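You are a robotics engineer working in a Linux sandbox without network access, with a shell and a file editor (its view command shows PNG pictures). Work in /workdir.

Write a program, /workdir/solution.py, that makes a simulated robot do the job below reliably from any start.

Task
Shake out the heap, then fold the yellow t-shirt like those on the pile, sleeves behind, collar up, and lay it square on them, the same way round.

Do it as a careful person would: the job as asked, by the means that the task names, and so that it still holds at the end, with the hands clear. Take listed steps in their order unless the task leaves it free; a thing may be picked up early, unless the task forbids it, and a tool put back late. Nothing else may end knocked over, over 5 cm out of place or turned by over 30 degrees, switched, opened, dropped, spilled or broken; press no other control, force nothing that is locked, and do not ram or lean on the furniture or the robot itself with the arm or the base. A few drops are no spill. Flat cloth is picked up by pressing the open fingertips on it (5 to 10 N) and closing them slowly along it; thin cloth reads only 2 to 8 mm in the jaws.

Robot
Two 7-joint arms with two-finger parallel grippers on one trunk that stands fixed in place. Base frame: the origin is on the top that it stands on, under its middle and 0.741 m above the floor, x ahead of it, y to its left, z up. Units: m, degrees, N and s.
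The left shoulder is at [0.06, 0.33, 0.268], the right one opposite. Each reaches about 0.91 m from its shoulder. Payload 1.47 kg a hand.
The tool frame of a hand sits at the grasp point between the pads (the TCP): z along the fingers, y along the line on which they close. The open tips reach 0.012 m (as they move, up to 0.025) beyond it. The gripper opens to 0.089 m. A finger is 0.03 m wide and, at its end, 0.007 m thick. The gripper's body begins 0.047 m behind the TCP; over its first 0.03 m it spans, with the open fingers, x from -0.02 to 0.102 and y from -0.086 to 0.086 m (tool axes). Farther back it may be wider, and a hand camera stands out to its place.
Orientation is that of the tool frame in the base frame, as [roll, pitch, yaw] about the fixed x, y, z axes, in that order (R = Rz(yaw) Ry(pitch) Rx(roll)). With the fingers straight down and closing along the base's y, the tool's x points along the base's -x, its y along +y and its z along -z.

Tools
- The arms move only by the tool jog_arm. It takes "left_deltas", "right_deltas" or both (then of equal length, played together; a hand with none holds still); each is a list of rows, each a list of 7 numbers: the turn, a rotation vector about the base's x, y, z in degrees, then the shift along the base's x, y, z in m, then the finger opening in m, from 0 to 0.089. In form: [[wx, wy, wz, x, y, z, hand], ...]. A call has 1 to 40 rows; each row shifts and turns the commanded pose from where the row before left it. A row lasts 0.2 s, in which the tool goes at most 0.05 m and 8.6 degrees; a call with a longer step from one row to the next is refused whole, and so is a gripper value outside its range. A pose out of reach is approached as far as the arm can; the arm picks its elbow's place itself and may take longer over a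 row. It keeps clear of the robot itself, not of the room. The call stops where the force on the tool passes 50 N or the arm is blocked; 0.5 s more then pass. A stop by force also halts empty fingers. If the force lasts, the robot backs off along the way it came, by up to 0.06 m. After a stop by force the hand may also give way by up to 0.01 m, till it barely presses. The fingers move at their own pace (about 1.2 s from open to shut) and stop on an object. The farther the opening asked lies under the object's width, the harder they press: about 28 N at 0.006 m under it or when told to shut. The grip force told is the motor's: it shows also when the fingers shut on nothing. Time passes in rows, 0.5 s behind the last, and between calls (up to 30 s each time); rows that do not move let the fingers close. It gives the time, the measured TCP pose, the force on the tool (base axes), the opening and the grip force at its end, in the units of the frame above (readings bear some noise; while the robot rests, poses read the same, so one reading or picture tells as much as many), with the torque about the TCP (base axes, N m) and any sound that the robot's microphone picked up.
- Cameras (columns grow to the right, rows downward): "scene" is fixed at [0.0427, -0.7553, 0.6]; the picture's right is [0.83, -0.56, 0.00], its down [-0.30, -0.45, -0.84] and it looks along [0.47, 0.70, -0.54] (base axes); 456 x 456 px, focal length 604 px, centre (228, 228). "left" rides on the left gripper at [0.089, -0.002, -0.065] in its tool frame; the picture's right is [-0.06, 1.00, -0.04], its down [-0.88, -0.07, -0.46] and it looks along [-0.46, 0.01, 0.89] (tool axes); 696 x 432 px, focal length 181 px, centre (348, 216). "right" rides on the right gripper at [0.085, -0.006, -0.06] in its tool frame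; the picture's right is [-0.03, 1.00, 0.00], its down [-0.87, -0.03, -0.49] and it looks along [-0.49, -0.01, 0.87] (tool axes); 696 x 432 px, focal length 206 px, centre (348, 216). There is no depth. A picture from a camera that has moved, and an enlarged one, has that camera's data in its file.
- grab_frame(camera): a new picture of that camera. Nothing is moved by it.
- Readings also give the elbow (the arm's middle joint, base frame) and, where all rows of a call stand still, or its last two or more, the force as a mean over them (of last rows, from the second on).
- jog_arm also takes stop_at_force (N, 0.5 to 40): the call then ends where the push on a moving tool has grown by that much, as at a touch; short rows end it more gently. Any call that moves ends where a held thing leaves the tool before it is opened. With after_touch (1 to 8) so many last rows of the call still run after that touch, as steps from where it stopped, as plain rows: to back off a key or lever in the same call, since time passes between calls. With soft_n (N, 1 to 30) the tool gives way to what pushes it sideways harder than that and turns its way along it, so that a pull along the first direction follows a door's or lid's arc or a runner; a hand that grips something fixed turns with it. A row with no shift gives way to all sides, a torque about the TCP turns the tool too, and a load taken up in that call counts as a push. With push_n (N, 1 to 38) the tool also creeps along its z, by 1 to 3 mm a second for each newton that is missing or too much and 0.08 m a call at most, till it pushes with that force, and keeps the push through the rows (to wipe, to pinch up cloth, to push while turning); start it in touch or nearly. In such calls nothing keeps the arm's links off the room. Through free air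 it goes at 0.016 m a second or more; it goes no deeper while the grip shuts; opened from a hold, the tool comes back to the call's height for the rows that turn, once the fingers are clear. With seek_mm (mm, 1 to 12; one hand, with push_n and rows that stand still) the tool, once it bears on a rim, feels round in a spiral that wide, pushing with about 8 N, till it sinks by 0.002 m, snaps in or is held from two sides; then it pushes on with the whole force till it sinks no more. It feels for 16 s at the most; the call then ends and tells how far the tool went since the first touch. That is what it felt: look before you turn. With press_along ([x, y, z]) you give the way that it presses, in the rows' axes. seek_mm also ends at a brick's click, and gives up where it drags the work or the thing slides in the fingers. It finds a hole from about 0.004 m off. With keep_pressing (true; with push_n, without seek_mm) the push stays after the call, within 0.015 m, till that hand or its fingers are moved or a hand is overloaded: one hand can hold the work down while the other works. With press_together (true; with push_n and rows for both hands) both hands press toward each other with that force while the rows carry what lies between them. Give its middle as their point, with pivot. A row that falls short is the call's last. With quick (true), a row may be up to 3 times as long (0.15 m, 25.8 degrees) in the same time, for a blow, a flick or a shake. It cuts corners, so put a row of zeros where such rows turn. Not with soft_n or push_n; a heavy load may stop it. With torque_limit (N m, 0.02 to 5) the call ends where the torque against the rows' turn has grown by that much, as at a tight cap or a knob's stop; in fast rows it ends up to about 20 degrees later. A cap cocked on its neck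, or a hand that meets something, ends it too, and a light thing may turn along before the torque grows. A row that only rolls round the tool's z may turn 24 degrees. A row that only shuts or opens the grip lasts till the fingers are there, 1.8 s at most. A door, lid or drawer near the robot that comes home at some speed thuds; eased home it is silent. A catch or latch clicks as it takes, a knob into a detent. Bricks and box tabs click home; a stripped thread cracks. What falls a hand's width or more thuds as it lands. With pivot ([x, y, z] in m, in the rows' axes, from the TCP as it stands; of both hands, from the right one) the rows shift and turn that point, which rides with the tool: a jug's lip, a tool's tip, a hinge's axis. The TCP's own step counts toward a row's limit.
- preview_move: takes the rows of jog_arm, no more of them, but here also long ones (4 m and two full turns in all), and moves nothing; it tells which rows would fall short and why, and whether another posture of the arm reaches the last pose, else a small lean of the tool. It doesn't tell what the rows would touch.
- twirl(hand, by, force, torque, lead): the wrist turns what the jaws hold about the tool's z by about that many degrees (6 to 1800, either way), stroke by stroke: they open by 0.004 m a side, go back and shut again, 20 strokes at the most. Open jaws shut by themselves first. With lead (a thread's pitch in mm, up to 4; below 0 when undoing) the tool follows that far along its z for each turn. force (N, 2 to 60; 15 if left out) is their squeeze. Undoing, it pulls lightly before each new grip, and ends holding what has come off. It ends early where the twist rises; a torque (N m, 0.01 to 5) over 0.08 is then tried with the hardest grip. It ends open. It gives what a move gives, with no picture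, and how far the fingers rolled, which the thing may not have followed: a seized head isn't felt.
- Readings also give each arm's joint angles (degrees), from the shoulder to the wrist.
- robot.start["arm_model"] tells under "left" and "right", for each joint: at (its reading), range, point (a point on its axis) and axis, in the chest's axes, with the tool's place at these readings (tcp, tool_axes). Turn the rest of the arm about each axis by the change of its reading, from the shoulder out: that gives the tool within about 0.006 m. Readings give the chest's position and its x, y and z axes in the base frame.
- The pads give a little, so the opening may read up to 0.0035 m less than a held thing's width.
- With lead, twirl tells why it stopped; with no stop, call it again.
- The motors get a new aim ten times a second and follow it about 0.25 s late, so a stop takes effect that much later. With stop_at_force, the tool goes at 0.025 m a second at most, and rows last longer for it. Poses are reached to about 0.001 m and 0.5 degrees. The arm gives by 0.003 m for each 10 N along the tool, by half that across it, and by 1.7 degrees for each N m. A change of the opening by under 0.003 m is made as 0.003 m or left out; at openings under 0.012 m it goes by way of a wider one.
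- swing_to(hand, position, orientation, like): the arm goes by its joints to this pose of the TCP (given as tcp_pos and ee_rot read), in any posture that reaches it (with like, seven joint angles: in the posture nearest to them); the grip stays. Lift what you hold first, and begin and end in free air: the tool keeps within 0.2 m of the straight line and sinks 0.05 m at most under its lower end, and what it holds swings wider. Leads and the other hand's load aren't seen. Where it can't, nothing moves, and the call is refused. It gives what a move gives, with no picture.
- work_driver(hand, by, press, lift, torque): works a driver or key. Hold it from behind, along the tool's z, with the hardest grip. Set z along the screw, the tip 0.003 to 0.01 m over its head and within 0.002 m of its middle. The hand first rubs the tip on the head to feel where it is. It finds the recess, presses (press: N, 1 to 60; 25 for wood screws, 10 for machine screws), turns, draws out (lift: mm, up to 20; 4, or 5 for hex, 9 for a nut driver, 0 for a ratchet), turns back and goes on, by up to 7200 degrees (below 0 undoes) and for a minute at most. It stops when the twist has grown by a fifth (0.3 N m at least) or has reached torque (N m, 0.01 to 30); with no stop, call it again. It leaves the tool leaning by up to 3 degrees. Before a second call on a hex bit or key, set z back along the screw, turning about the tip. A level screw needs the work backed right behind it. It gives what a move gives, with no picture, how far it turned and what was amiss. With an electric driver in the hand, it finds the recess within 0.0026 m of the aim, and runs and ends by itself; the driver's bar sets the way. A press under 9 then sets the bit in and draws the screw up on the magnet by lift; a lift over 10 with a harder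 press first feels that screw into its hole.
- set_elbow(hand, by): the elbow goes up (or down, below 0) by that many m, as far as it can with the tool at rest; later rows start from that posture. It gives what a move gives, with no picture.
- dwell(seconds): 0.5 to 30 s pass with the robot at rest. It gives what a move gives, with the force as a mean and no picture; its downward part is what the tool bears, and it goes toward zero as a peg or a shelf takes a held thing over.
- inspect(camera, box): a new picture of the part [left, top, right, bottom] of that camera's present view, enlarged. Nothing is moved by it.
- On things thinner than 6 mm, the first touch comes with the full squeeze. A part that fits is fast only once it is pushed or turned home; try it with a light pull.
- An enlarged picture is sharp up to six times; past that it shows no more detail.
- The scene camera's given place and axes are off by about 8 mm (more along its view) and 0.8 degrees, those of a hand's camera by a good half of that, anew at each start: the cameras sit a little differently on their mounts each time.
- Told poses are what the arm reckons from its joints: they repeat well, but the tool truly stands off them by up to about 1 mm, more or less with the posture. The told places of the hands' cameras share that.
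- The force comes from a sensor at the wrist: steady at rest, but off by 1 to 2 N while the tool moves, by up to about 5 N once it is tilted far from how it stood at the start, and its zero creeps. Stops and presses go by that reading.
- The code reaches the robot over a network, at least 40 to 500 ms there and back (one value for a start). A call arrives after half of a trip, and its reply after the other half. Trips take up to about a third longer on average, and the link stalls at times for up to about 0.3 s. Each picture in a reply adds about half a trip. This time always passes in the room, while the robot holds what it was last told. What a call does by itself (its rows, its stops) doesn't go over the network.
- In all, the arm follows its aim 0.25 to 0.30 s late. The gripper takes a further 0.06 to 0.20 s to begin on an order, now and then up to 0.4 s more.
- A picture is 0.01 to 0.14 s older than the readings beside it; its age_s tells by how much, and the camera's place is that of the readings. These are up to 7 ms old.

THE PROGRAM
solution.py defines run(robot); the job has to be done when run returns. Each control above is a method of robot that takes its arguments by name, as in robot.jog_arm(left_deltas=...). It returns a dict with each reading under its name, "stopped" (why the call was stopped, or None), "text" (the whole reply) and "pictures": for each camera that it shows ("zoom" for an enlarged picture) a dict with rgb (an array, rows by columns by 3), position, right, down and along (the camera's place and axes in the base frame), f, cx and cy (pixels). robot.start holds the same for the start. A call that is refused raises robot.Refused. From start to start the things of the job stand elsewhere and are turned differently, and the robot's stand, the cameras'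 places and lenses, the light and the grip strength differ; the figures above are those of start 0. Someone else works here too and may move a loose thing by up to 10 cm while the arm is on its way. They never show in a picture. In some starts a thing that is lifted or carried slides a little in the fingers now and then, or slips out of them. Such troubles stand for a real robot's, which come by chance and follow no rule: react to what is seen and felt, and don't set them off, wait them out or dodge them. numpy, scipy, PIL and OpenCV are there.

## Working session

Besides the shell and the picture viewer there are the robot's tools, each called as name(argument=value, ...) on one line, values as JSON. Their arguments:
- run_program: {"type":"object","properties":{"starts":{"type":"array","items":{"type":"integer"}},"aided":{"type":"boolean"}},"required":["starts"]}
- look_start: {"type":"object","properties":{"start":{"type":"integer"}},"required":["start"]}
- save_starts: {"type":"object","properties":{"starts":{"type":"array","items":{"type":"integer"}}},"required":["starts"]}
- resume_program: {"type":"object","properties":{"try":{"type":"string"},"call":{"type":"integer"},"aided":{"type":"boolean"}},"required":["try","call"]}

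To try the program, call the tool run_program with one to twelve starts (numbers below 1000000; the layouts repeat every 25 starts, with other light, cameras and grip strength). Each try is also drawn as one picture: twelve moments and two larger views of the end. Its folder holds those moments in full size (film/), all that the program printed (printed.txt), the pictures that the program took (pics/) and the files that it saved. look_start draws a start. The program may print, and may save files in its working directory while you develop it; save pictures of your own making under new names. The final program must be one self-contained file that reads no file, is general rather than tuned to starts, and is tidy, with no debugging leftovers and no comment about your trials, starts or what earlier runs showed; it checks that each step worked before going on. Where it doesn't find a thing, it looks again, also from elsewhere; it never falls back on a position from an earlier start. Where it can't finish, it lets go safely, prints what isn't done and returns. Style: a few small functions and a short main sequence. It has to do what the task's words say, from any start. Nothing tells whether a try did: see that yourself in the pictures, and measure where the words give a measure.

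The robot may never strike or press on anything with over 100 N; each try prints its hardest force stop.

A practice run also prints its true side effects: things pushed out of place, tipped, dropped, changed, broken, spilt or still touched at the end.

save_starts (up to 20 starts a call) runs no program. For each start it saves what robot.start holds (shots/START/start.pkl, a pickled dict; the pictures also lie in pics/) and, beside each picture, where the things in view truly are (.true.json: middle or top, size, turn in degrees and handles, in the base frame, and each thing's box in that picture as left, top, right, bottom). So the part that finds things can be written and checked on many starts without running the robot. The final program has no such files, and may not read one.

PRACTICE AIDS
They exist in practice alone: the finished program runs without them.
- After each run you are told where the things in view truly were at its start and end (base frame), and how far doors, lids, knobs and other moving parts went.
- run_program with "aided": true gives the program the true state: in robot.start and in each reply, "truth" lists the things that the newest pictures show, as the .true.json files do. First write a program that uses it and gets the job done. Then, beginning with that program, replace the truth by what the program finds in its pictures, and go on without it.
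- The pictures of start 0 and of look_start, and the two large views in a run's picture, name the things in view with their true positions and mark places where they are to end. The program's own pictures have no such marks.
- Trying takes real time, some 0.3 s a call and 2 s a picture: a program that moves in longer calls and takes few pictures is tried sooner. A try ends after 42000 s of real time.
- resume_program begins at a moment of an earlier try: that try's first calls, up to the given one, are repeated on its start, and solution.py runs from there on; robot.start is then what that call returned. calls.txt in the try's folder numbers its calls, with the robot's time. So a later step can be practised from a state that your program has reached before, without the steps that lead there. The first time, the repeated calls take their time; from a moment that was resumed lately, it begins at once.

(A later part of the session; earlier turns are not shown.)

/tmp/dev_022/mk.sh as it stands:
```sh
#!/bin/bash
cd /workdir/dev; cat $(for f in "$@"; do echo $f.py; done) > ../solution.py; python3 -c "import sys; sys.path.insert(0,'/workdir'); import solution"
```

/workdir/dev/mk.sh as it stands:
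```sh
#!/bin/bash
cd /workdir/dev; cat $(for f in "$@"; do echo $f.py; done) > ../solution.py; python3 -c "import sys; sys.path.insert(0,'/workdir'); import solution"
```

View /tmp/a.png

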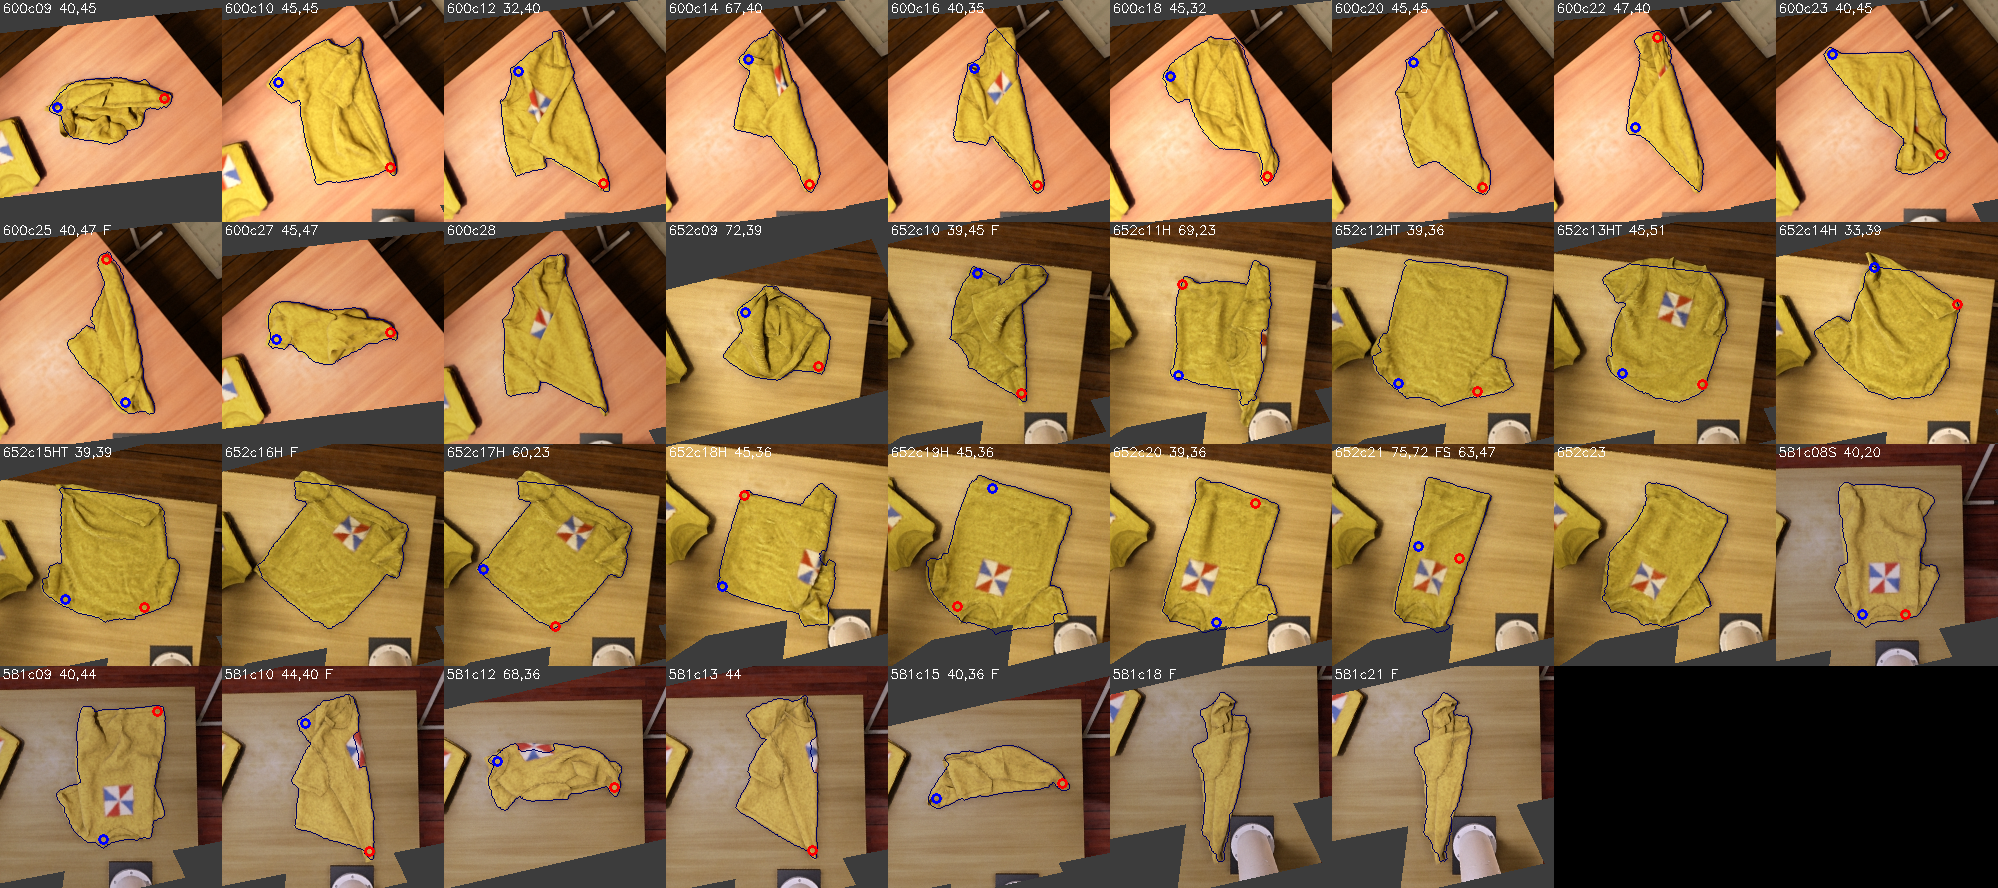

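```bash
cd /workdir; ls dev; wc -l dev/*.py | tail -80; cat dev/b.sh
```

```text
all.sh
b.sh
base.py
cam.py
core.py
dbg.py
dbg2.py
e.py
e2.py
f.py
g.py
h.py
hold.py
job.py
job_029.py
job_048.py
job_aided.py
layouts.pkl
lint.py
m.py
mask.py
mask_old.py
mk.sh
mkset.py
o.py
p1.py
pp.py
prn.py
queue.json
res.py
s.py
see.py
see_048.py
shape.py
smoke.py
stub.py
sub.py
t1.py
t10.py
t11.py
t12.py
t13.py
t14.py
t15.py
t16.py
t17.py
t2.py
t20.py
t21.py
t22.py
t23.py
t24.py
t25.py
t26.py
t27.py
t28.py
t29.py
t3.py
t30.py
t31.py
t4.py
t5.py
t6.py
t7.py
t8.py
t9.py
table.py
tables.pkl
u.py
v.py
w.py
x1.py
x10.py
x11.py
x12.py
x2.py
x3.py
x4.py
x5.py
x6.py
x7.py
x8.py
x9.py
xh.py
   124 dev/base.py
    82 dev/cam.py
   233 dev/core.py
    22 dev/dbg.py
    66 dev/dbg2.py
    16 dev/e.py
    18 dev/e2.py
    26 dev/f.py
    23 dev/g.py
     8 dev/h.py
    27 dev/hold.py
   357 dev/job.py
   267 dev/job_029.py
   325 dev/job_048.py
   244 dev/job_aided.py
    17 dev/lint.py
    18 dev/m.py
    60 dev/mask.py
    45 dev/mask_old.py
    30 dev/mkset.py
    24 dev/o.py
    12 dev/p1.py
     3 dev/pp.py
    31 dev/prn.py
    60 dev/res.py
    16 dev/s.py
   132 dev/see.py
   123 dev/see_048.py
    57 dev/shape.py
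    41 dev/smoke.py
    78 dev/stub.py
     7 dev/sub.py
    17 dev/t1.py
    24 dev/t10.py
    26 dev/t11.py
    17 dev/t12.py
    26 dev/t13.py
    12 dev/t14.py
    26 dev/t15.py
    16 dev/t16.py
    17 dev/t17.py
    12 dev/t2.py
    21 dev/t20.py
    12 dev/t21.py
    22 dev/t22.py
    11 dev/t23.py
    30 dev/t24.py
    15 dev/t25.py
    22 dev/t26.py
    36 dev/t27.py
    12 dev/t28.py
    13 dev/t29.py
    31 dev/t3.py
    12 dev/t30.py
    11 dev/t31.py
    23 dev/t4.py
    16 dev/t5.py
    15 dev/t6.py
    17 dev/t7.py
    27 dev/t8.py
    44 dev/t9.py
    38 dev/table.py
    20 dev/u.py
    15 dev/v.py
    24 dev/w.py
   151 dev/x1.py
     4 dev/x10.py
    40 dev/x11.py
    26 dev/x12.py
    23 dev/x2.py
    26 dev/x3.py
    33 dev/x4.py
    25 dev/x5.py
    53 dev/x6.py
    21 dev/x7.py
    19 dev/x8.py
    29 dev/x9.py
    91 dev/xh.py
  3813 total
/workdir/dev/mk.sh core hold cam table prn mask shape see job "$@"
```

```bash
cd /workdir/dev; cat core.py hold.py cam.py
```

```text
"""Shake out a heaped t-shirt, fold it like those on the pile and lay it on them."""
import itertools

import cv2
import numpy as np
from scipy import ndimage, optimize, spatial
from scipy.spatial.transform import Rotation

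HANDS = ("left", "right")
BASE = {"left": np.array([0.06, 0.33]), "right": np.array([0.06, -0.33])}
SHOULDER_Z, UPPER_ARM, FOREARM = 0.268, 0.298, 0.351
TOOL, WRIST_OFFSET, TIP = 0.271, 0.076, 0.024   # wrist to fingertips, wrist to tool axis, TCP to fingertips
WRIST_REACH = 0.63
OPEN = 0.089
ATTEMPTS = 5

# The shirts. Their points are given along them from the hem, across them from the middle, and upward.
WIDTH, LENGTH = 0.32, 0.435
PRINT_SIZE, PRINT_ON_SHIRT, PRINT_ON_PILE = 0.092, np.array([0.283, 0]), np.array([-0.043, 0.002])
PILE_HALF, PILE_HEIGHT = np.array([0.113, 0.093]), 0.034


class Failed(Exception):
    """A step that cannot be done."""


# ---------------------------------------------------------------- geometry

def wrap(angle):
    return (angle + 180) % 360 - 180


def bearing(v):
    v = np.asarray(v)
    return np.degrees(np.arctan2(v[..., 1], v[..., 0]))


def unit(angle):
    return np.stack([np.cos(np.radians(angle)), np.sin(np.radians(angle))], -1)


def norm(v):
    return np.linalg.norm(v, axis=-1)


def at_height(xy, z):
    xy = np.asarray(xy, float)[..., :2]
    return np.concatenate([xy, np.broadcast_to(z, xy.shape[:-1])[..., None]], -1)


def placed(points, frame):
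    """Points (along, across[, height]) of one or many frames (x, y, angle), in the base frame."""
    points, frame = np.asarray(points, float), np.asarray(frame, float)
    frame = frame.reshape(frame.shape[:-1] + (1,) * (points.ndim - 1) + frame.shape[-1:])
    xy = frame[..., :2] + points[..., :1] * unit(frame[..., 2]) + points[..., 1:2] * unit(frame[..., 2] + 90)
    return at_height(xy, points[..., 2]) if points.shape[-1] == 3 else xy


def local(points, frame):
    return (np.asarray(points)[..., :2] - frame[:2]) @ np.stack([unit(frame[2]), unit(frame[2] + 90)], 1)


# ---------------------------------------------------------------- what the arms can reach

def azimuth(hand, tip):
    return bearing(np.asarray(tip)[..., :2] - BASE[hand])


def lean_for(hand, tip, wish=0):
    """The outward lean of the fingers nearest to the wish: far points need much, near ones less than none."""
    out, up = norm(tip[..., :2] - BASE[hand]), tip[..., 2] - SHOULDER_Z
    far, link = np.hypot(out, up), np.hypot(TOOL, WRIST_OFFSET)
    slack = np.arccos(np.clip((far ** 2 + link ** 2 - WRIST_REACH ** 2) / (2 * far * link), -1, 1))
    outward = np.degrees(np.arctan2(out, -up) - np.arctan2(WRIST_OFFSET, TOOL) - slack)
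    return np.clip(wish, outward, 220 * (out - np.interp(tip[..., 2], [0.02, 0.14], [0.215, 0.13])))


BALL_RADII = np.array([0.025, 0.055, 0.05, 0.055, 0.06, 0.055, 0.06, 0.07, 0.08, 0.07, 0.07])


def arm_balls(hand, tip):
    """Centres of balls that cover the arm from fingers to foot, and by how much it falls short."""
    out = norm(tip[..., :2] - BASE[hand])
    lean = lean_for(hand, tip)
    end, back = np.stack([out, tip[..., 2] - SHOULDER_Z], -1), unit(90 + lean)
    wrist = end + TOOL * back - WRIST_OFFSET * unit(lean)
    far = norm(wrist)
    bend = np.arccos(np.clip((far ** 2 + UPPER_ARM ** 2 - FOREARM ** 2) / (2 * far * UPPER_ARM), -1, 1))
    elbow = UPPER_ARM * unit(bearing(wrist) + np.degrees(bend))
    flat = np.stack([end + d * back for d in (0.03, 0.1, 0.18, 0.26)]
                    + [wrist + f * (elbow - wrist) for f in (0, 0.25, 0.5, 0.75, 1)]
                    + [0 * wrist, 0 * wrist - [0, 0.16]], -2)
    xy = BASE[hand] + flat[..., :1] * unit(azimuth(hand, tip))[..., None, :]
    return at_height(xy, flat[..., 1] + SHOULDER_Z), far - WRIST_REACH


def room(tips):
    """The least gap between the arms, and to the trunk, with the fingertips at these points; below 0 out of reach."""
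    balls = {hand: arm_balls(hand, tip) for hand, tip in tips.items()}
    gaps = [np.where(short > 0.003, -short, (norm(centres[..., :2]) - BALL_RADII - 0.04).min(-1))
            for centres, short in balls.values()]
    if len(balls) == 2:
        apart = norm(balls["left"][0][..., :, None, :] - balls["right"][0][..., None, :, :])
        crossed = np.all([azimuth(hand, tips["left"]) < azimuth(hand, tips["right"]) for hand in HANDS], 0)
        gaps.append((apart - BALL_RADII[:, None] - BALL_RADII).min((-1, -2)) - 0.2 * crossed)
    return np.min(gaps, 0)


def strain(paths, pinch=True):
    """How awkward fingertip paths (..., point, xyz) are for the arms; they cannot be done from about 3 on."""
    cost = (np.maximum(0.07 - room(paths).min(-1), 0) / 0.05) ** 4
    for hand, path in paths.items():
        lean = np.abs(lean_for(hand, path))
        cost = cost + pinch * (lean[..., 0] / 20) ** 2 + (lean[..., -1] / 60) ** 2 + (lean.max(-1) / 150) ** 2
    return cost


def shared_out(paths):
    """Two paths, by the hands that do them best."""
    return min((dict(zip(hands, paths)) for hands in (HANDS, HANDS[::-1])), key=strain)


def tilting(tilt):
    """The rotation that takes downward fingers toward a level vector, by its length in degrees."""
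    return Rotation.from_rotvec(at_height(tilt[..., ::-1] * [1, -1], 0), degrees=True)


def tilt_for(hand, poses):
    """The tilts that the poses wish for, changed as far as the arm needs."""
    out = unit(azimuth(hand, poses))
    wish = (poses[:, 4:] * out).sum(1)
    return poses[:, 4:] + out * (lean_for(hand, poses, wish) - wish)[:, None]


# ---------------------------------------------------------------- moving

class Arms:
    """Moves the hands. A pose is the fingertips' x, y, z, the bearing of the camera and the wished tilt (x, y)."""

    def __init__(self, robot):
        self.robot, self.reading = robot, robot.start
        self.opening = dict.fromkeys(HANDS, OPEN)

    def tcp(self, hand):
        return (np.array(self.reading[hand + "_tcp_pos"]),
                Rotation.from_euler("xyz", self.reading[hand + "_ee_rot"], degrees=True))

    def pose(self, hand):
        position, rotation = self.tcp(hand)
        along = rotation.apply([0, 0, 1])
        tilt = unit(bearing(along)) * bearing([-along[2], norm(along[:2])])
        return np.r_[position + TIP * along, bearing((tilting(tilt).inv() * rotation).apply([1, 0, 0])), tilt]

    def jog(self, rows, **options):
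        """Plays rows of turns and shifts; tells whether all of them ran."""
        for first in range(0, len(next(iter(rows.values()))), 40):
            deltas = {hand + "_deltas": [[*map(float, row), self.opening[hand]][:7] for row in part[first:first + 40]]
                      for hand, part in rows.items()}
            self.reading = self.robot.jog_arm(**deltas, **options)
            if self.reading["stopped"] or "out of reach" in self.reading["text"]:
                return False
        return True

    def move(self, ways, step=0.04, ease=True, **options):
        """Takes the hands through their poses together, by at most step metres a row."""
        turn = 20 if options.get("quick") else 7.5
        ways = {hand: np.vstack([self.pose(hand), way]) for hand, way in ways.items()}
        for way in ways.values():
            way[:, 3] = np.unwrap(way[:, 3], period=360)
        last = len(way) - 1

        def rows_at(times, hand):
            poses = np.stack([np.interp(times, np.arange(last + 1), column) for column in ways[hand].T], -1)
            upright = Rotation.from_euler("xz", np.c_[np.full(len(poses), 180), poses[:, 3]], degrees=True)
            tips, turns = poses[:, :3], tilting(tilt_for(hand, poses)) * upright
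            askew = (self.tcp(hand)[1] * turns[0].inv()).as_rotvec()
            turns = Rotation.from_rotvec(np.maximum(1 - times, 0)[:, None] * askew) * turns
            return np.hstack([(turns[1:] * turns[:-1].inv()).as_rotvec(degrees=True),
                              np.diff(tips - TIP * turns.apply([0, 0, 1]), axis=0)])

        fine = np.linspace(0, last, 60 * last + 1)
        effort = np.max([np.maximum(norm(rows[:, :3]) / turn, norm(rows[:, 3:]) / step)
                         for rows in (rows_at(fine, hand) for hand in ways)], 0)
        effort = np.r_[0, np.cumsum(effort + 1e-9)]
        pace = np.ones(int(np.ceil(effort[-1])))
        if ease:
            pace = np.convolve(pace, [1, 1, 1])
        times = np.interp(np.r_[0, np.cumsum(pace)] / pace.sum() * effort[-1], effort, fine)
        return self.jog({hand: rows_at(times, hand) for hand in ways}, **options)

    def travel(self, goals):
        """Takes empty hands to their poses: up, across by a way that keeps the arms apart, and down."""
        now = {hand: self.pose(hand) for hand in HANDS}
        goals = {**now, **goals}

        def way(hand, tucked):
            ends = np.array([now[hand], goals[hand]])
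            ends[:, 2] = np.maximum(ends[:, 2], 0.16)
            poses = np.linspace(*ends, 9)
            if tucked:
                out = np.interp(np.arange(9), [0, 2, 6, 8], np.repeat(azimuth(hand, ends), 2))
                far = np.interp(np.arange(9), [0, 2, 6, 8], np.insert(norm(ends[:, :2] - BASE[hand]), 1, [0.24, 0.24]))
            else:
                out, far = np.linspace(*azimuth(hand, ends), 9), np.linspace(*norm(ends[:, :2] - BASE[hand]), 9)
            poses[:, :2] = BASE[hand] + far[:, None] * unit(out)
            poses[:, 3] = out + np.linspace(*wrap(ends[:, 3] - azimuth(hand, ends)), 9)
            return poses

        options = [{"left": way("left", a), "right": way("right", b)} for a, b in ((0, 0), (1, 0), (0, 1), (1, 1))]
        best = max(options, key=lambda ways: min(room({h: w[1:-1, :3] for h, w in ways.items()}).min(), 0.06))
        if not self.move(best, step=0.1, ease=False, quick=True):
            self.unwind()
            self.move({hand: way[-1] for hand, way in best.items()})
        self.unwind()

    def unwind(self):
        """Brings elbows that have wandered sideways back over their arms."""
        for hand in HANDS:
            joints, pose = self.reading[hand + "_joint angles"], self.pose(hand)
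            if max(abs(joints[2]), abs(joints[4])) > 20:
                out, sign = azimuth(hand, pose), np.sign(BASE[hand][1])
                like = [-sign * out, 0, 0, 100, 0, 80, sign * wrap(pose[3] - out)]
                try:
                    self.reading = self.robot.swing_to(hand=hand, position=self.reading[hand + "_tcp_pos"],
                                                       orientation=self.reading[hand + "_ee_rot"], like=[*map(float, like)])
                except self.robot.Refused:
                    continue

    def shift(self, hands, by, rows=1, **options):
        return self.jog({hand: [np.r_[0, 0, 0, np.divide(by, rows)]] * rows for hand in hands}, **options)

    def holds(self, hands, thickness=0.0008):
        return all(self.opening[hand] == 0 and self.reading[hand + "_width"] > thickness for hand in hands)

    def press(self, hands, force):
        """Lets the fingertips sink till they bear on what is under them."""
        for rows in (3, 4, 6, 10, 10):
            self.shift(hands, [0, 0, 0], rows, push_n=force)
            if all(self.reading[hand + "_wrist_force"][2] > 0.6 * force for hand in hands):
                break

    def pinch(self, poses, opening):
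        """Presses the open fingertips on the cloth at these poses and closes them slowly."""
        self.opening.update(dict.fromkeys(poses, opening))
        self.travel(poses)
        if not self.move({hand: pose + [0, 0, 0.006, 0, 0, 0] for hand, pose in poses.items()}):
            raise Failed("the hands do not get down to the cloth")
        self.press(poses, 7)
        self.opening.update(dict.fromkeys(poses, 0.0))
        widths = np.r_[np.arange(opening - 0.005, 0.012, -0.005), 0, 0]
        self.jog(dict.fromkeys(poses, [[0, 0, 0.3 * (-1) ** k, 0, 0, 0, w] for k, w in enumerate(widths)]), push_n=7)

    def carry(self, ways, step=0.035, **options):
        if not (self.move(ways, step, **options) and self.holds(ways)):
            raise Failed("the shirt slipped or the arms were stopped")

    def release(self, hands):
        self.opening.update(dict.fromkeys(hands, 0.035))
        self.jog({hand: [np.r_[0, 0, 0, self.tcp(hand)[1].apply([0, 0, -back])] for back in [0.002] * 4 + [0.03] * 2]
                  for hand in hands})


# ---------------------------------------------------------------- pictures

def project(picture, points):
    """Columns and rows of base-frame points; far outside the picture for those behind the camera."""
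    ray = np.asarray(points, float) - picture["position"]
    depth = np.maximum(ray @ picture["along"], 1e-3)[..., None]
    return np.stack([ray @ picture["right"], ray @ picture["down"]], -1) * picture["f"] / depth + [picture["cx"], picture["cy"]]


def remounted(picture, error):
    """The picture with its camera shifted and turned a little, in the camera's own axes."""
    names = ("right", "down", "along")
    axes = np.array([picture[name] for name in names])
    turned = Rotation.from_rotvec(error[3:]).apply(np.eye(3)) @ axes
    return {**picture, **dict(zip(names, turned)), "position": picture["position"] + error[:3] @ axes}


def on_level(picture, pixels, height):
    """The points at a height that these pixels show."""
    rays = (pixels - [picture["cx"], picture["cy"]]) / picture["f"] @ [picture["right"], picture["down"]] + picture["along"]
    return (picture["position"] + rays * (height - picture["position"][2]) / rays[..., 2:])[..., :2]


def box_round(picture, centre, radius):
    """The part of a picture that shows a round patch of the table."""
    size = np.array(picture["rgb"].shape[1::-1])
    rim = project(picture, at_height(centre[:2] + radius * unit(np.arange(0, 360, 20)), 0.01))
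    box = size * min(1, (np.ptp(rim, axis=0) / size).max())
    corner = np.clip((rim.min(0) + rim.max(0) - box) / 2, 0, size - box)
    return [int(v) for v in (*corner, *(corner + box))]


def grid(frame, half, cell):
    """The base-frame points of a square raster round a frame; rows run across it, columns along it."""
    steps = np.arange(-half, half + cell / 2, cell)
    return placed(np.stack(np.meshgrid(steps, steps), -1), frame)


def from_above(picture, points, height):
    """A hand picture's log colours at the points of a level raster, and where they are seen clear of the fingers."""
    points = at_height(points, height)
    pixels = (project(picture, points) - 0.5).astype(np.float32)
    colours = cv2.remap(picture["rgb"].astype(np.float32), pixels, None, cv2.INTER_LINEAR,
                        borderMode=cv2.BORDER_REPLICATE)
    seen = np.all((pixels >= 0) & (pixels <= np.array(picture["rgb"].shape[1::-1]) - 1), -1)
    return np.log(colours + 12), seen & past_fingers(picture, points)


def past_fingers(picture, points):
    """Whether the lines of sight to these points pass the open fingers."""
    tcp, axes = picture["tcp"][0], picture["tcp"][1].as_matrix()
    eye, ray = (picture["position"] - tcp) @ axes, (points - picture["position"]) @ axes
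    crossing = eye + ray * eye[0] / np.maximum(-ray[..., :1], 1e-6)
    return crossing[..., 2] > np.interp(np.abs(crossing[..., 1]), [0.029, 0.03, 0.075, 0.15], [-0.025, 0.036, 0.036, -0.025])


def blur(image, sigma):
    return cv2.GaussianBlur(np.asarray(image, np.float32), (0, 0), sigma)


def grown(mask, cells):
    """The mask grown by so many cells, or shrunk if below 0."""
    if cells < 0:
        return ~grown(~mask, -cells)
    return cv2.distanceTransform((~mask).astype(np.uint8), cv2.DIST_L2, 5) <= cells


def largest(mask, where=True):
    """The patch of the mask that has the most cells in a region."""
    labels = ndimage.label(mask)[0]
    return mask & (labels == np.bincount(labels[mask & where], minlength=1).argmax())


def agreed(masks, seen):
    """The cells that are in the masks of all views that see them."""
    return np.any(seen, 0) & np.all(np.array(masks) | ~np.array(seen), 0)


def light(colours):
    return colours[..., :2].mean(-1)
```

```bash
cd /workdir/dev; cat table.py prn.py mask.py shape.py see.py
```

```text
def off_robot(points):
    """How far points of the table lie from the feet of the arms and of the trunk."""
    plates = [off_box(points[..., :2] - base, [0.085, 0.068]) for base in BASE.values()]
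    return np.min(plates + [norm(points[..., :2]) - 0.06], 0)


def off_box(points, half):
    beyond = np.abs(points) - half
    return norm(np.maximum(beyond, 0)) + np.minimum(beyond.max(-1), 0)


def find_table(pictures, height):
    """The frame of the table's top, along its grain, and its half sizes as far as it is seen."""
    points = grid([0.3, 0, 0], 0.9, 0.004)
    near = (norm(points) < 0.42) & (points[..., 0] > 0.16)
    wood, seen, slopes = [], [], 0
    for picture in pictures:
        colours, visible = from_above(picture, points, height)
        colours = blur(np.log(np.exp(colours) + [0, 0, 80]), 1)
        colours -= np.median(colours[visible & near], 0)
        dy, dx = np.gradient(light(colours))
        steep = np.hypot(*np.gradient(colours, axis=(0, 1))).max(-1)
        wood.append((light(colours) > -0.55) & (steep < 0.06))
        seen.append(visible & (points[..., 0] > 0.16))
        slopes = slopes + visible * (dx + 1j * dy) ** 2 / (dx ** 2 + dy ** 2 + 1e-5)
    top = grown(largest(grown(agreed(wood, seen), -5), near), 7)
    grain = np.degrees(np.angle(slopes[grown(top, -6)].sum())) / 2 + 90
    cells = np.vstack([points[top], *[base - [0.08, 0] for base in BASE.values()] * 101])

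    def box_at(angle):
        turned = local(cells, [0, 0, angle])
        low, high = np.sort(turned, 0)[[100, -101]]
        rim = np.abs(off_box(turned - (low + high) / 2, (high - low) / 2) + 0.006) < 0.006
        return rim.sum(), np.r_[placed((low + high) / 2, [0, 0, angle]), angle], (high - low) / 2

    return max(map(box_at, grain + np.arange(-8, 8, 0.5)), key=lambda box: box[0])[1:]


def chroma(colours):
    return np.ascontiguousarray(colours[..., ::2] - colours[..., 1:2])


def print_chroma(points):
    """The look of the pinwheel on a shirt's chest, at points along and across from its middle."""
    red, blue, white, yellow = (0.9, -0.1), (-0.2, 0.4), (0, -0.05), (0.1, -0.8)
    sectors = np.float32([white, blue, white, red])[(bearing(points) // 45).astype(int) % 4]
    return np.where(np.abs(points).max(-1, keepdims=True) < PRINT_SIZE / 2, sectors, np.float32(yellow))


def find_print(picture, height, around, radius):
    """The frame of the best pinwheel near a point, up to a half turn, and how well it matches (1 at best)."""
    points = grid([*around[:2], 0], radius + 0.06, 0.004)
    colours, seen = from_above(picture, points, height)
    best = (-1, None)
    for angle in range(0, 180, 10):
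        pattern = blur(print_chroma(grid([0, 0, -angle], 0.06, 0.004)), 0.7)
        match = cv2.matchTemplate(chroma(colours), pattern, cv2.TM_CCOEFF_NORMED) * seen[15:-15, 15:-15]
        if match.max() > best[0]:
            best = match.max(), np.r_[points[15:-15, 15:-15].reshape(-1, 2)[match.argmax()], angle]
    pattern = blur(print_chroma(grid([0, 0, 0], 0.06, 0.0005)), 2.5)[::3, ::3]

    def mismatch(change):
        patch = from_above(picture, grid(best[1] + change * [0.002, 0.002, 3], 0.06, 0.0015), height)[0]
        return -cv2.matchTemplate(chroma(patch), pattern, cv2.TM_CCOEFF_NORMED).item()

    fit = optimize.minimize(mismatch, np.zeros(3), method="Nelder-Mead", options={"initial_simplex": np.eye(4, 3), "xatol": 0.02})
    return best[1] + fit.x * [0.002, 0.002, 3], -fit.fun


def tidied(mask, gap=2, thin=3):
    """The largest patch of the mask, without gaps, holes and thin parts."""
    closed = grown(ndimage.binary_fill_holes(grown(mask, gap)), -gap)
    return grown(largest(grown(closed, -thin)), 1.5 * thin) & closed


def roughness(colours, seen):
    """How much more the light varies along the raster's rows than it does on bare wood."""
    rough = np.log(blur(np.abs(cv2.Sobel(blur(light(colours), 1.4), -1, 2, 0)), 1.5) + 1e-4)
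    return seen * np.minimum(rough - np.percentile(blur(rough, 3)[seen], 25), 1.5) if seen.any() else 0 * rough


def rimmed(colours, seen, patch):
    """A generous patch cut back to the dark specks of the cloth and the dark line round it."""
    dark = blur(light(colours), 2) - blur(light(colours), 0.6)
    dark -= np.clip(ndimage.median_filter(dark, (1, 41)), -0.012, 0.012)
    marks = seen & grown(patch, 2) & (dark > min(np.percentile(dark[patch], 88), 0.025))
    return tidied(marks | grown(patch, -16), gap=7)


def cloth_odds(colours, cloth, wood):
    """Log odds that a cell is cloth rather than wood, by hues learnt from two samples; shading does not count."""
    colours = blur(colours, 0.7)
    if cloth.any():
        cloth = cloth & (norm(chroma(colours) - np.median(chroma(colours)[cloth], 0)) < 0.25)
    if min(cloth.sum(), wood.sum()) < 100:
        return 0
    cloth, wood = colours[cloth], colours[wood]
    spread = (np.cov(cloth.T) + np.cov(wood.T) + 1e-4 * np.eye(3)) / 2
    shading, contrast = spread.sum(0) / norm(spread.sum(0)), cloth.mean(0) - wood.mean(0)
    way = np.linalg.solve(spread + np.outer(shading, shading), contrast)
    return np.clip((colours - wood.mean(0) - contrast / 2) @ way, -5, 5) * min(contrast @ way / 16, 1)


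def find_cloth(pictures, points, height, inside):
    """The points that are cloth in all pictures, of a raster along the grain: wood is smooth that way, cloth is not.

    inside tells how far each point lies inside the part of the table that is searched."""
    views, seen = zip(*[from_above(picture, points, height) for picture in pictures])
    floor = [(inside < 0.025) & (light(view) < np.percentile(light(view), 75) - 0.9) for view in views]
    seen = [s & (inside > 0.003) & ~grown(f, 2) for s, f in zip(seen, floor)]
    clear = [grown(s, -4) for s in seen]
    rough = sum(map(roughness, views, clear)) / np.maximum(np.sum(clear, 0), 1)
    mask = seed = tidied(blur(rough, 3) > 0.6, thin=12)
    if not seed.any():
        return points[seed]

    def sorted_by_hue(hints, smooth, near):
        cloth = grown(mask, -6) | grown(seed, -14)
        wood = (blur(rough, 2.5) < smooth) & grown(mask, near) & ~grown(mask, 3)
        odds = [cloth_odds(view, s & cloth, s & wood) + hint for view, s, hint in zip(views, clear, hints)]
        return tidied(agreed([tidied(s & (blur(o, 0.8) > 0)) for o, s in zip(odds, seen)], seen))

    texture = np.where(np.any(clear, 0), np.clip(5 * (rough - 0.68), -3, 1), -1)
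    for sample in ((0.25, 500), (0.5, 500), (0.9, 30)):
        mask = sorted_by_hue([texture] * len(views), *sample)
    rims = [rimmed(view, s, mask | seed) for view, s in zip(views, seen)]
    return points[sorted_by_hue([4.0 * grown(rim, -1) + 4.0 * grown(rim, -12) - 2 for rim in rims], 0.9, 30)]


# ---------------------------------------------------------------- the shirt's shape

CELL = 0.002


def edge(cells, frame, start, direction, width=0.05):
    """Where the cloth ends, going from a point of a frame in a direction; in that frame's coordinates."""
    lane = local(local(cells, frame), np.r_[start, direction])
    inside = (lane[:, 0] > 0) * np.maximum(1 - np.abs(2 * lane[:, 1] / width), 0)
    return start + unit(direction) * inside.sum() * CELL ** 2 * 2 / width


def far_corners(cells, used):
    """Two places to take the cloth by: just inside pointed corners that lie far apart, other than the last pair."""
    rim = cells[spatial.ConvexHull(cells).vertices]
    distances = norm(rim[:, None] - cells)
    blunt = 0.25 * (distances < 0.04).sum(1) * CELL ** 2 / (np.pi * 0.04 ** 2)
    again = (norm(rim[:, None] - np.reshape(used, (-1, 2))) < 0.08).any(1)
    merit = norm(rim[:, None] - rim) - blunt - blunt[:, None] - again * again[:, None]
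    return np.array([cells[distances[k] < 0.038].mean(0) for k in np.unravel_index(merit.argmax(), merit.shape)])


def find_hem(cells):
    """The frame at the middle of the hem, pointing up the shirt; None unless the lower body lies open."""
    def fit(angle):
        along, across = local(cells[::3], np.r_[0, 0, angle]).T
        start = np.quantile(along, min(0.03 * WIDTH / CELL ** 2 / len(cells), 1)) - 0.03
        along, across = along[along < start + 0.2], across[along < start + 0.2]
        middle = np.median(across)
        inside = (np.abs(across - middle) < WIDTH / 2) & (along > start)
        misfit = 1 + (len(inside) - 2 * inside.sum()) * 3 * CELL ** 2 / (0.2 * WIDTH)
        return misfit, np.r_[placed([start, middle], [0, 0, angle]), angle]

    misfit, hem = min(map(fit, range(360)), key=lambda found: found[0])
    return hem if misfit < 0.12 else None


def hem_corner(cells, hem, side):
    """The place to pinch at a corner of the hem."""
    across = edge(cells, hem, [0.045, 0], 90 * side)[1]
    return placed([edge(cells, hem, [0.1, across - 0.04 * side], 180)[0] + 0.011, across - 0.011 * side, 0], hem)


def side_edges(cells, frame, stations):
    """How far across the left and the right edge lie, at some distances along a frame."""
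    return np.array([[edge(cells, frame, [along, 0], 90 * side)[1] for along in stations] for side in (1, -1)])


def centred(cells, frame, stations):
    """The frame moved onto the hem, and onto the line that runs between the side edges and through the collar."""
    points = local(cells, frame)
    collar = points[points[:, 0] > points[:, 0].max() - 0.05].mean(0)
    slope, across = np.polyfit([*stations, collar[0]], [*side_edges(cells, frame, stations).mean(0), collar[1]], 1)
    start = edge(cells, frame, [0.1, across], 180, 0.14)
    return np.r_[placed(start, frame), frame[2] + np.degrees(slope)]


# ---------------------------------------------------------------- the bench

def looking(left, right):
    """Both hands' poses, from their fingertips' x, y, z, the bearing of the camera and the lean toward it."""
    return {hand: np.r_[view[:4], view[4] * unit(view[3])] for hand, view in zip(HANDS, (left, right))}


SURVEYS = [looking([0.39, 0.21, 0.55, -30, 24], [0.39, -0.26, 0.55, 11, 17]),
           looking([0.33, 0.4, 0.55, 30, 10], [0.33, -0.4, 0.55, -30, 10]),
           looking([0.5, 0.2, 0.5, -20, 20], [0.5, -0.2, 0.5, 20, 20])]


def mount_errors(views):
    """The errors of both cameras' mounts that make views (camera, picture, frame) of a print agree, and its height."""
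    def misfits(guess):
        rows = []
        for camera, picture, frame in views:
            pixels = project(picture, placed([[0, 0, PILE_HEIGHT], [0.05, 0, PILE_HEIGHT]], frame))
            middle, ahead = on_level(remounted(picture, guess[4:].reshape(2, 6)[camera]), pixels, guess[3])
            rows += [*(middle - guess[:2]) / 0.0007, wrap(2 * (bearing(ahead - middle) - guess[2]))]
        return np.r_[rows, guess[4:] / np.tile([0.004, 0.004, 0.006, 0.008, 0.008, 0.008], 2)]

    fit = optimize.least_squares(misfits, np.r_[views[0][2], PILE_HEIGHT, np.zeros(12)])
    if np.abs(fit.fun).max() > 6:
        raise Failed("the views of the pile do not agree")
    return fit.x[4:].reshape(2, 6), fit.x[3]


class Bench:
    """What the hands' cameras tell of the table, the pile and the shirt. The pile's frame points to its collars."""

    def __init__(self, arms):
        self.arms, self.errors = arms, np.zeros((2, 6))
        mark = self.search_print()
        views = []
        for height, heading in ((0.45, 25), (0.2, 25), (0.2, 140), (0.45, 140)):
            self.stand_round(mark, height, heading)
            for camera, picture in enumerate(self.close_ups(mark, 0.13)):
                frame, match = find_print(picture, PILE_HEIGHT, mark, 0.04)
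                if match > 0.8:
                    views.append((camera, picture, frame))
        if len(views) < 5:
            raise Failed("the pile is not seen clearly")
        self.errors, self.pile_z = mount_errors(views)
        self.z = self.pile_z - PILE_HEIGHT
        self.stand(SURVEYS[0])
        self.table, self.half = find_table(self.pictures, self.z)
        mark[2] += 180 * (local(self.cloth(mark, 0.17, self.pile_z, self.on_table), mark)[:, 0].sum() < 0)
        self.pile = np.r_[placed(-PRINT_ON_PILE, mark), mark[2]]
        points = grid([0.4, 0, 0], 0.4, 0.01).reshape(-1, 2)
        self.middle = points[(self.free(points) - 0.3 * norm(points - [0.4, 0])).argmax()]

    def felt(self, height):
        """Corrects the table's height by that of fingertips which bear on cloth."""
        if abs(height - 0.003 - self.pile_z + PILE_HEIGHT) < 0.008:
            self.z = min(height - 0.003, self.z + 0.002)

    def on_table(self, points):
        return np.minimum(-off_box(local(points, self.table), self.half), off_robot(points))

    def free(self, points):
        """How far points lie inside the free part of the table."""
        return np.minimum(self.on_table(points), off_box(local(points, self.pile), PILE_HALF))

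    def stand(self, poses):
        """Takes the open hands to these poses and a picture with each."""
        self.arms.opening.update(dict.fromkeys(HANDS, OPEN))
        self.arms.travel(poses)
        self.pictures = self.trued(self.arms.robot.grab_frame(camera=hand)["pictures"][hand] for hand in HANDS)

    def stand_round(self, point, height, heading):
        tips = [np.r_[max(point[0], 0.33), point[1] + 0.22 * side, height] for side in (1, -1)]
        self.stand({hand: np.r_[tip, -side * heading, 15 * unit(bearing(point[:2] - tip[:2]))]
                    for hand, tip, side in zip(HANDS, tips, (1, -1))})

    def trued(self, pictures):
        return [{**remounted(picture, error), "tcp": self.arms.tcp(hand)}
                for hand, picture, error in zip(HANDS, pictures, self.errors)]

    def close_ups(self, centre, radius):
        return self.trued(self.arms.robot.inspect(camera=hand, box=box_round(whole, centre, radius))["pictures"]["zoom"]
                          for hand, whole in zip(HANDS, self.pictures))

    def cloth(self, centre, radius, height, region):
        points = grid([*centre[:2], self.table[2]], radius, CELL)
        return find_cloth(self.close_ups(centre, radius), points, height, region(points))

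    def print_near(self, frame, height, radius):
        """The x, y, angle and height of a print near this frame and turned like it; None if there is none."""
        pictures = self.close_ups(frame, radius + 0.09)
        frames, matches = map(np.array, zip(*[find_print(picture, height, frame, radius) for picture in pictures]))
        if matches.max() < 0.65:
            return None
        clear = matches > matches.max() - 0.15
        rays = [picture["position"] for picture in pictures] - at_height(frames, height)
        slants = rays[:, :2] / rays[:, 2:]
        higher = clear.all() * (frames[0, :2] - frames[1, :2]) @ (slants[1] - slants[0]) / norm(slants[1] - slants[0]) ** 2
        frames[:, 2] = frame[2] + wrap(2 * (frames[:, 2] - frame[2])) / 2
        return np.r_[frames[clear].mean(0), height + higher]

    def pile_print(self):
        return np.r_[placed(PRINT_ON_PILE, self.pile), self.pile[2]]

    def search_print(self):
        for survey in SURVEYS:
            self.stand(survey)
            for picture in self.pictures:
                mark = self.print_near(find_print(picture, PILE_HEIGHT, [0.3, 0], 0.6)[0], PILE_HEIGHT, 0.04)
                if mark is not None:
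                    return mark[:3]
        raise Failed("the pile is not to be seen")

    def shirt(self):
        """The points of the table that the shirt covers. The pile is found anew too, as it may have been moved."""
        for survey in SURVEYS:
            self.stand(survey)
            mark = self.print_near(self.pile_print(), self.pile_z, 0.12)
            if mark is None or abs(mark[3] - self.pile_z) > 0.02:
                continue
            self.pile = np.r_[placed(-PRINT_ON_PILE, mark), mark[2]]
            centre, radius = self.middle, 0.35 if survey is SURVEYS[0] else 0.55
            for _ in range(3):
                cells = self.cloth(centre, radius, self.z + 0.004, self.free)
                if len(cells) * CELL ** 2 < 0.015:
                    break
                middle, reach = cv2.minEnclosingCircle(cells.astype(np.float32))
                if 0.02 < radius - reach - norm(middle - centre) and radius < reach + 0.14:
                    return cells
                centre, radius = np.array(middle), reach + 0.06
        raise Failed("the shirt or the pile is not to be seen")
```

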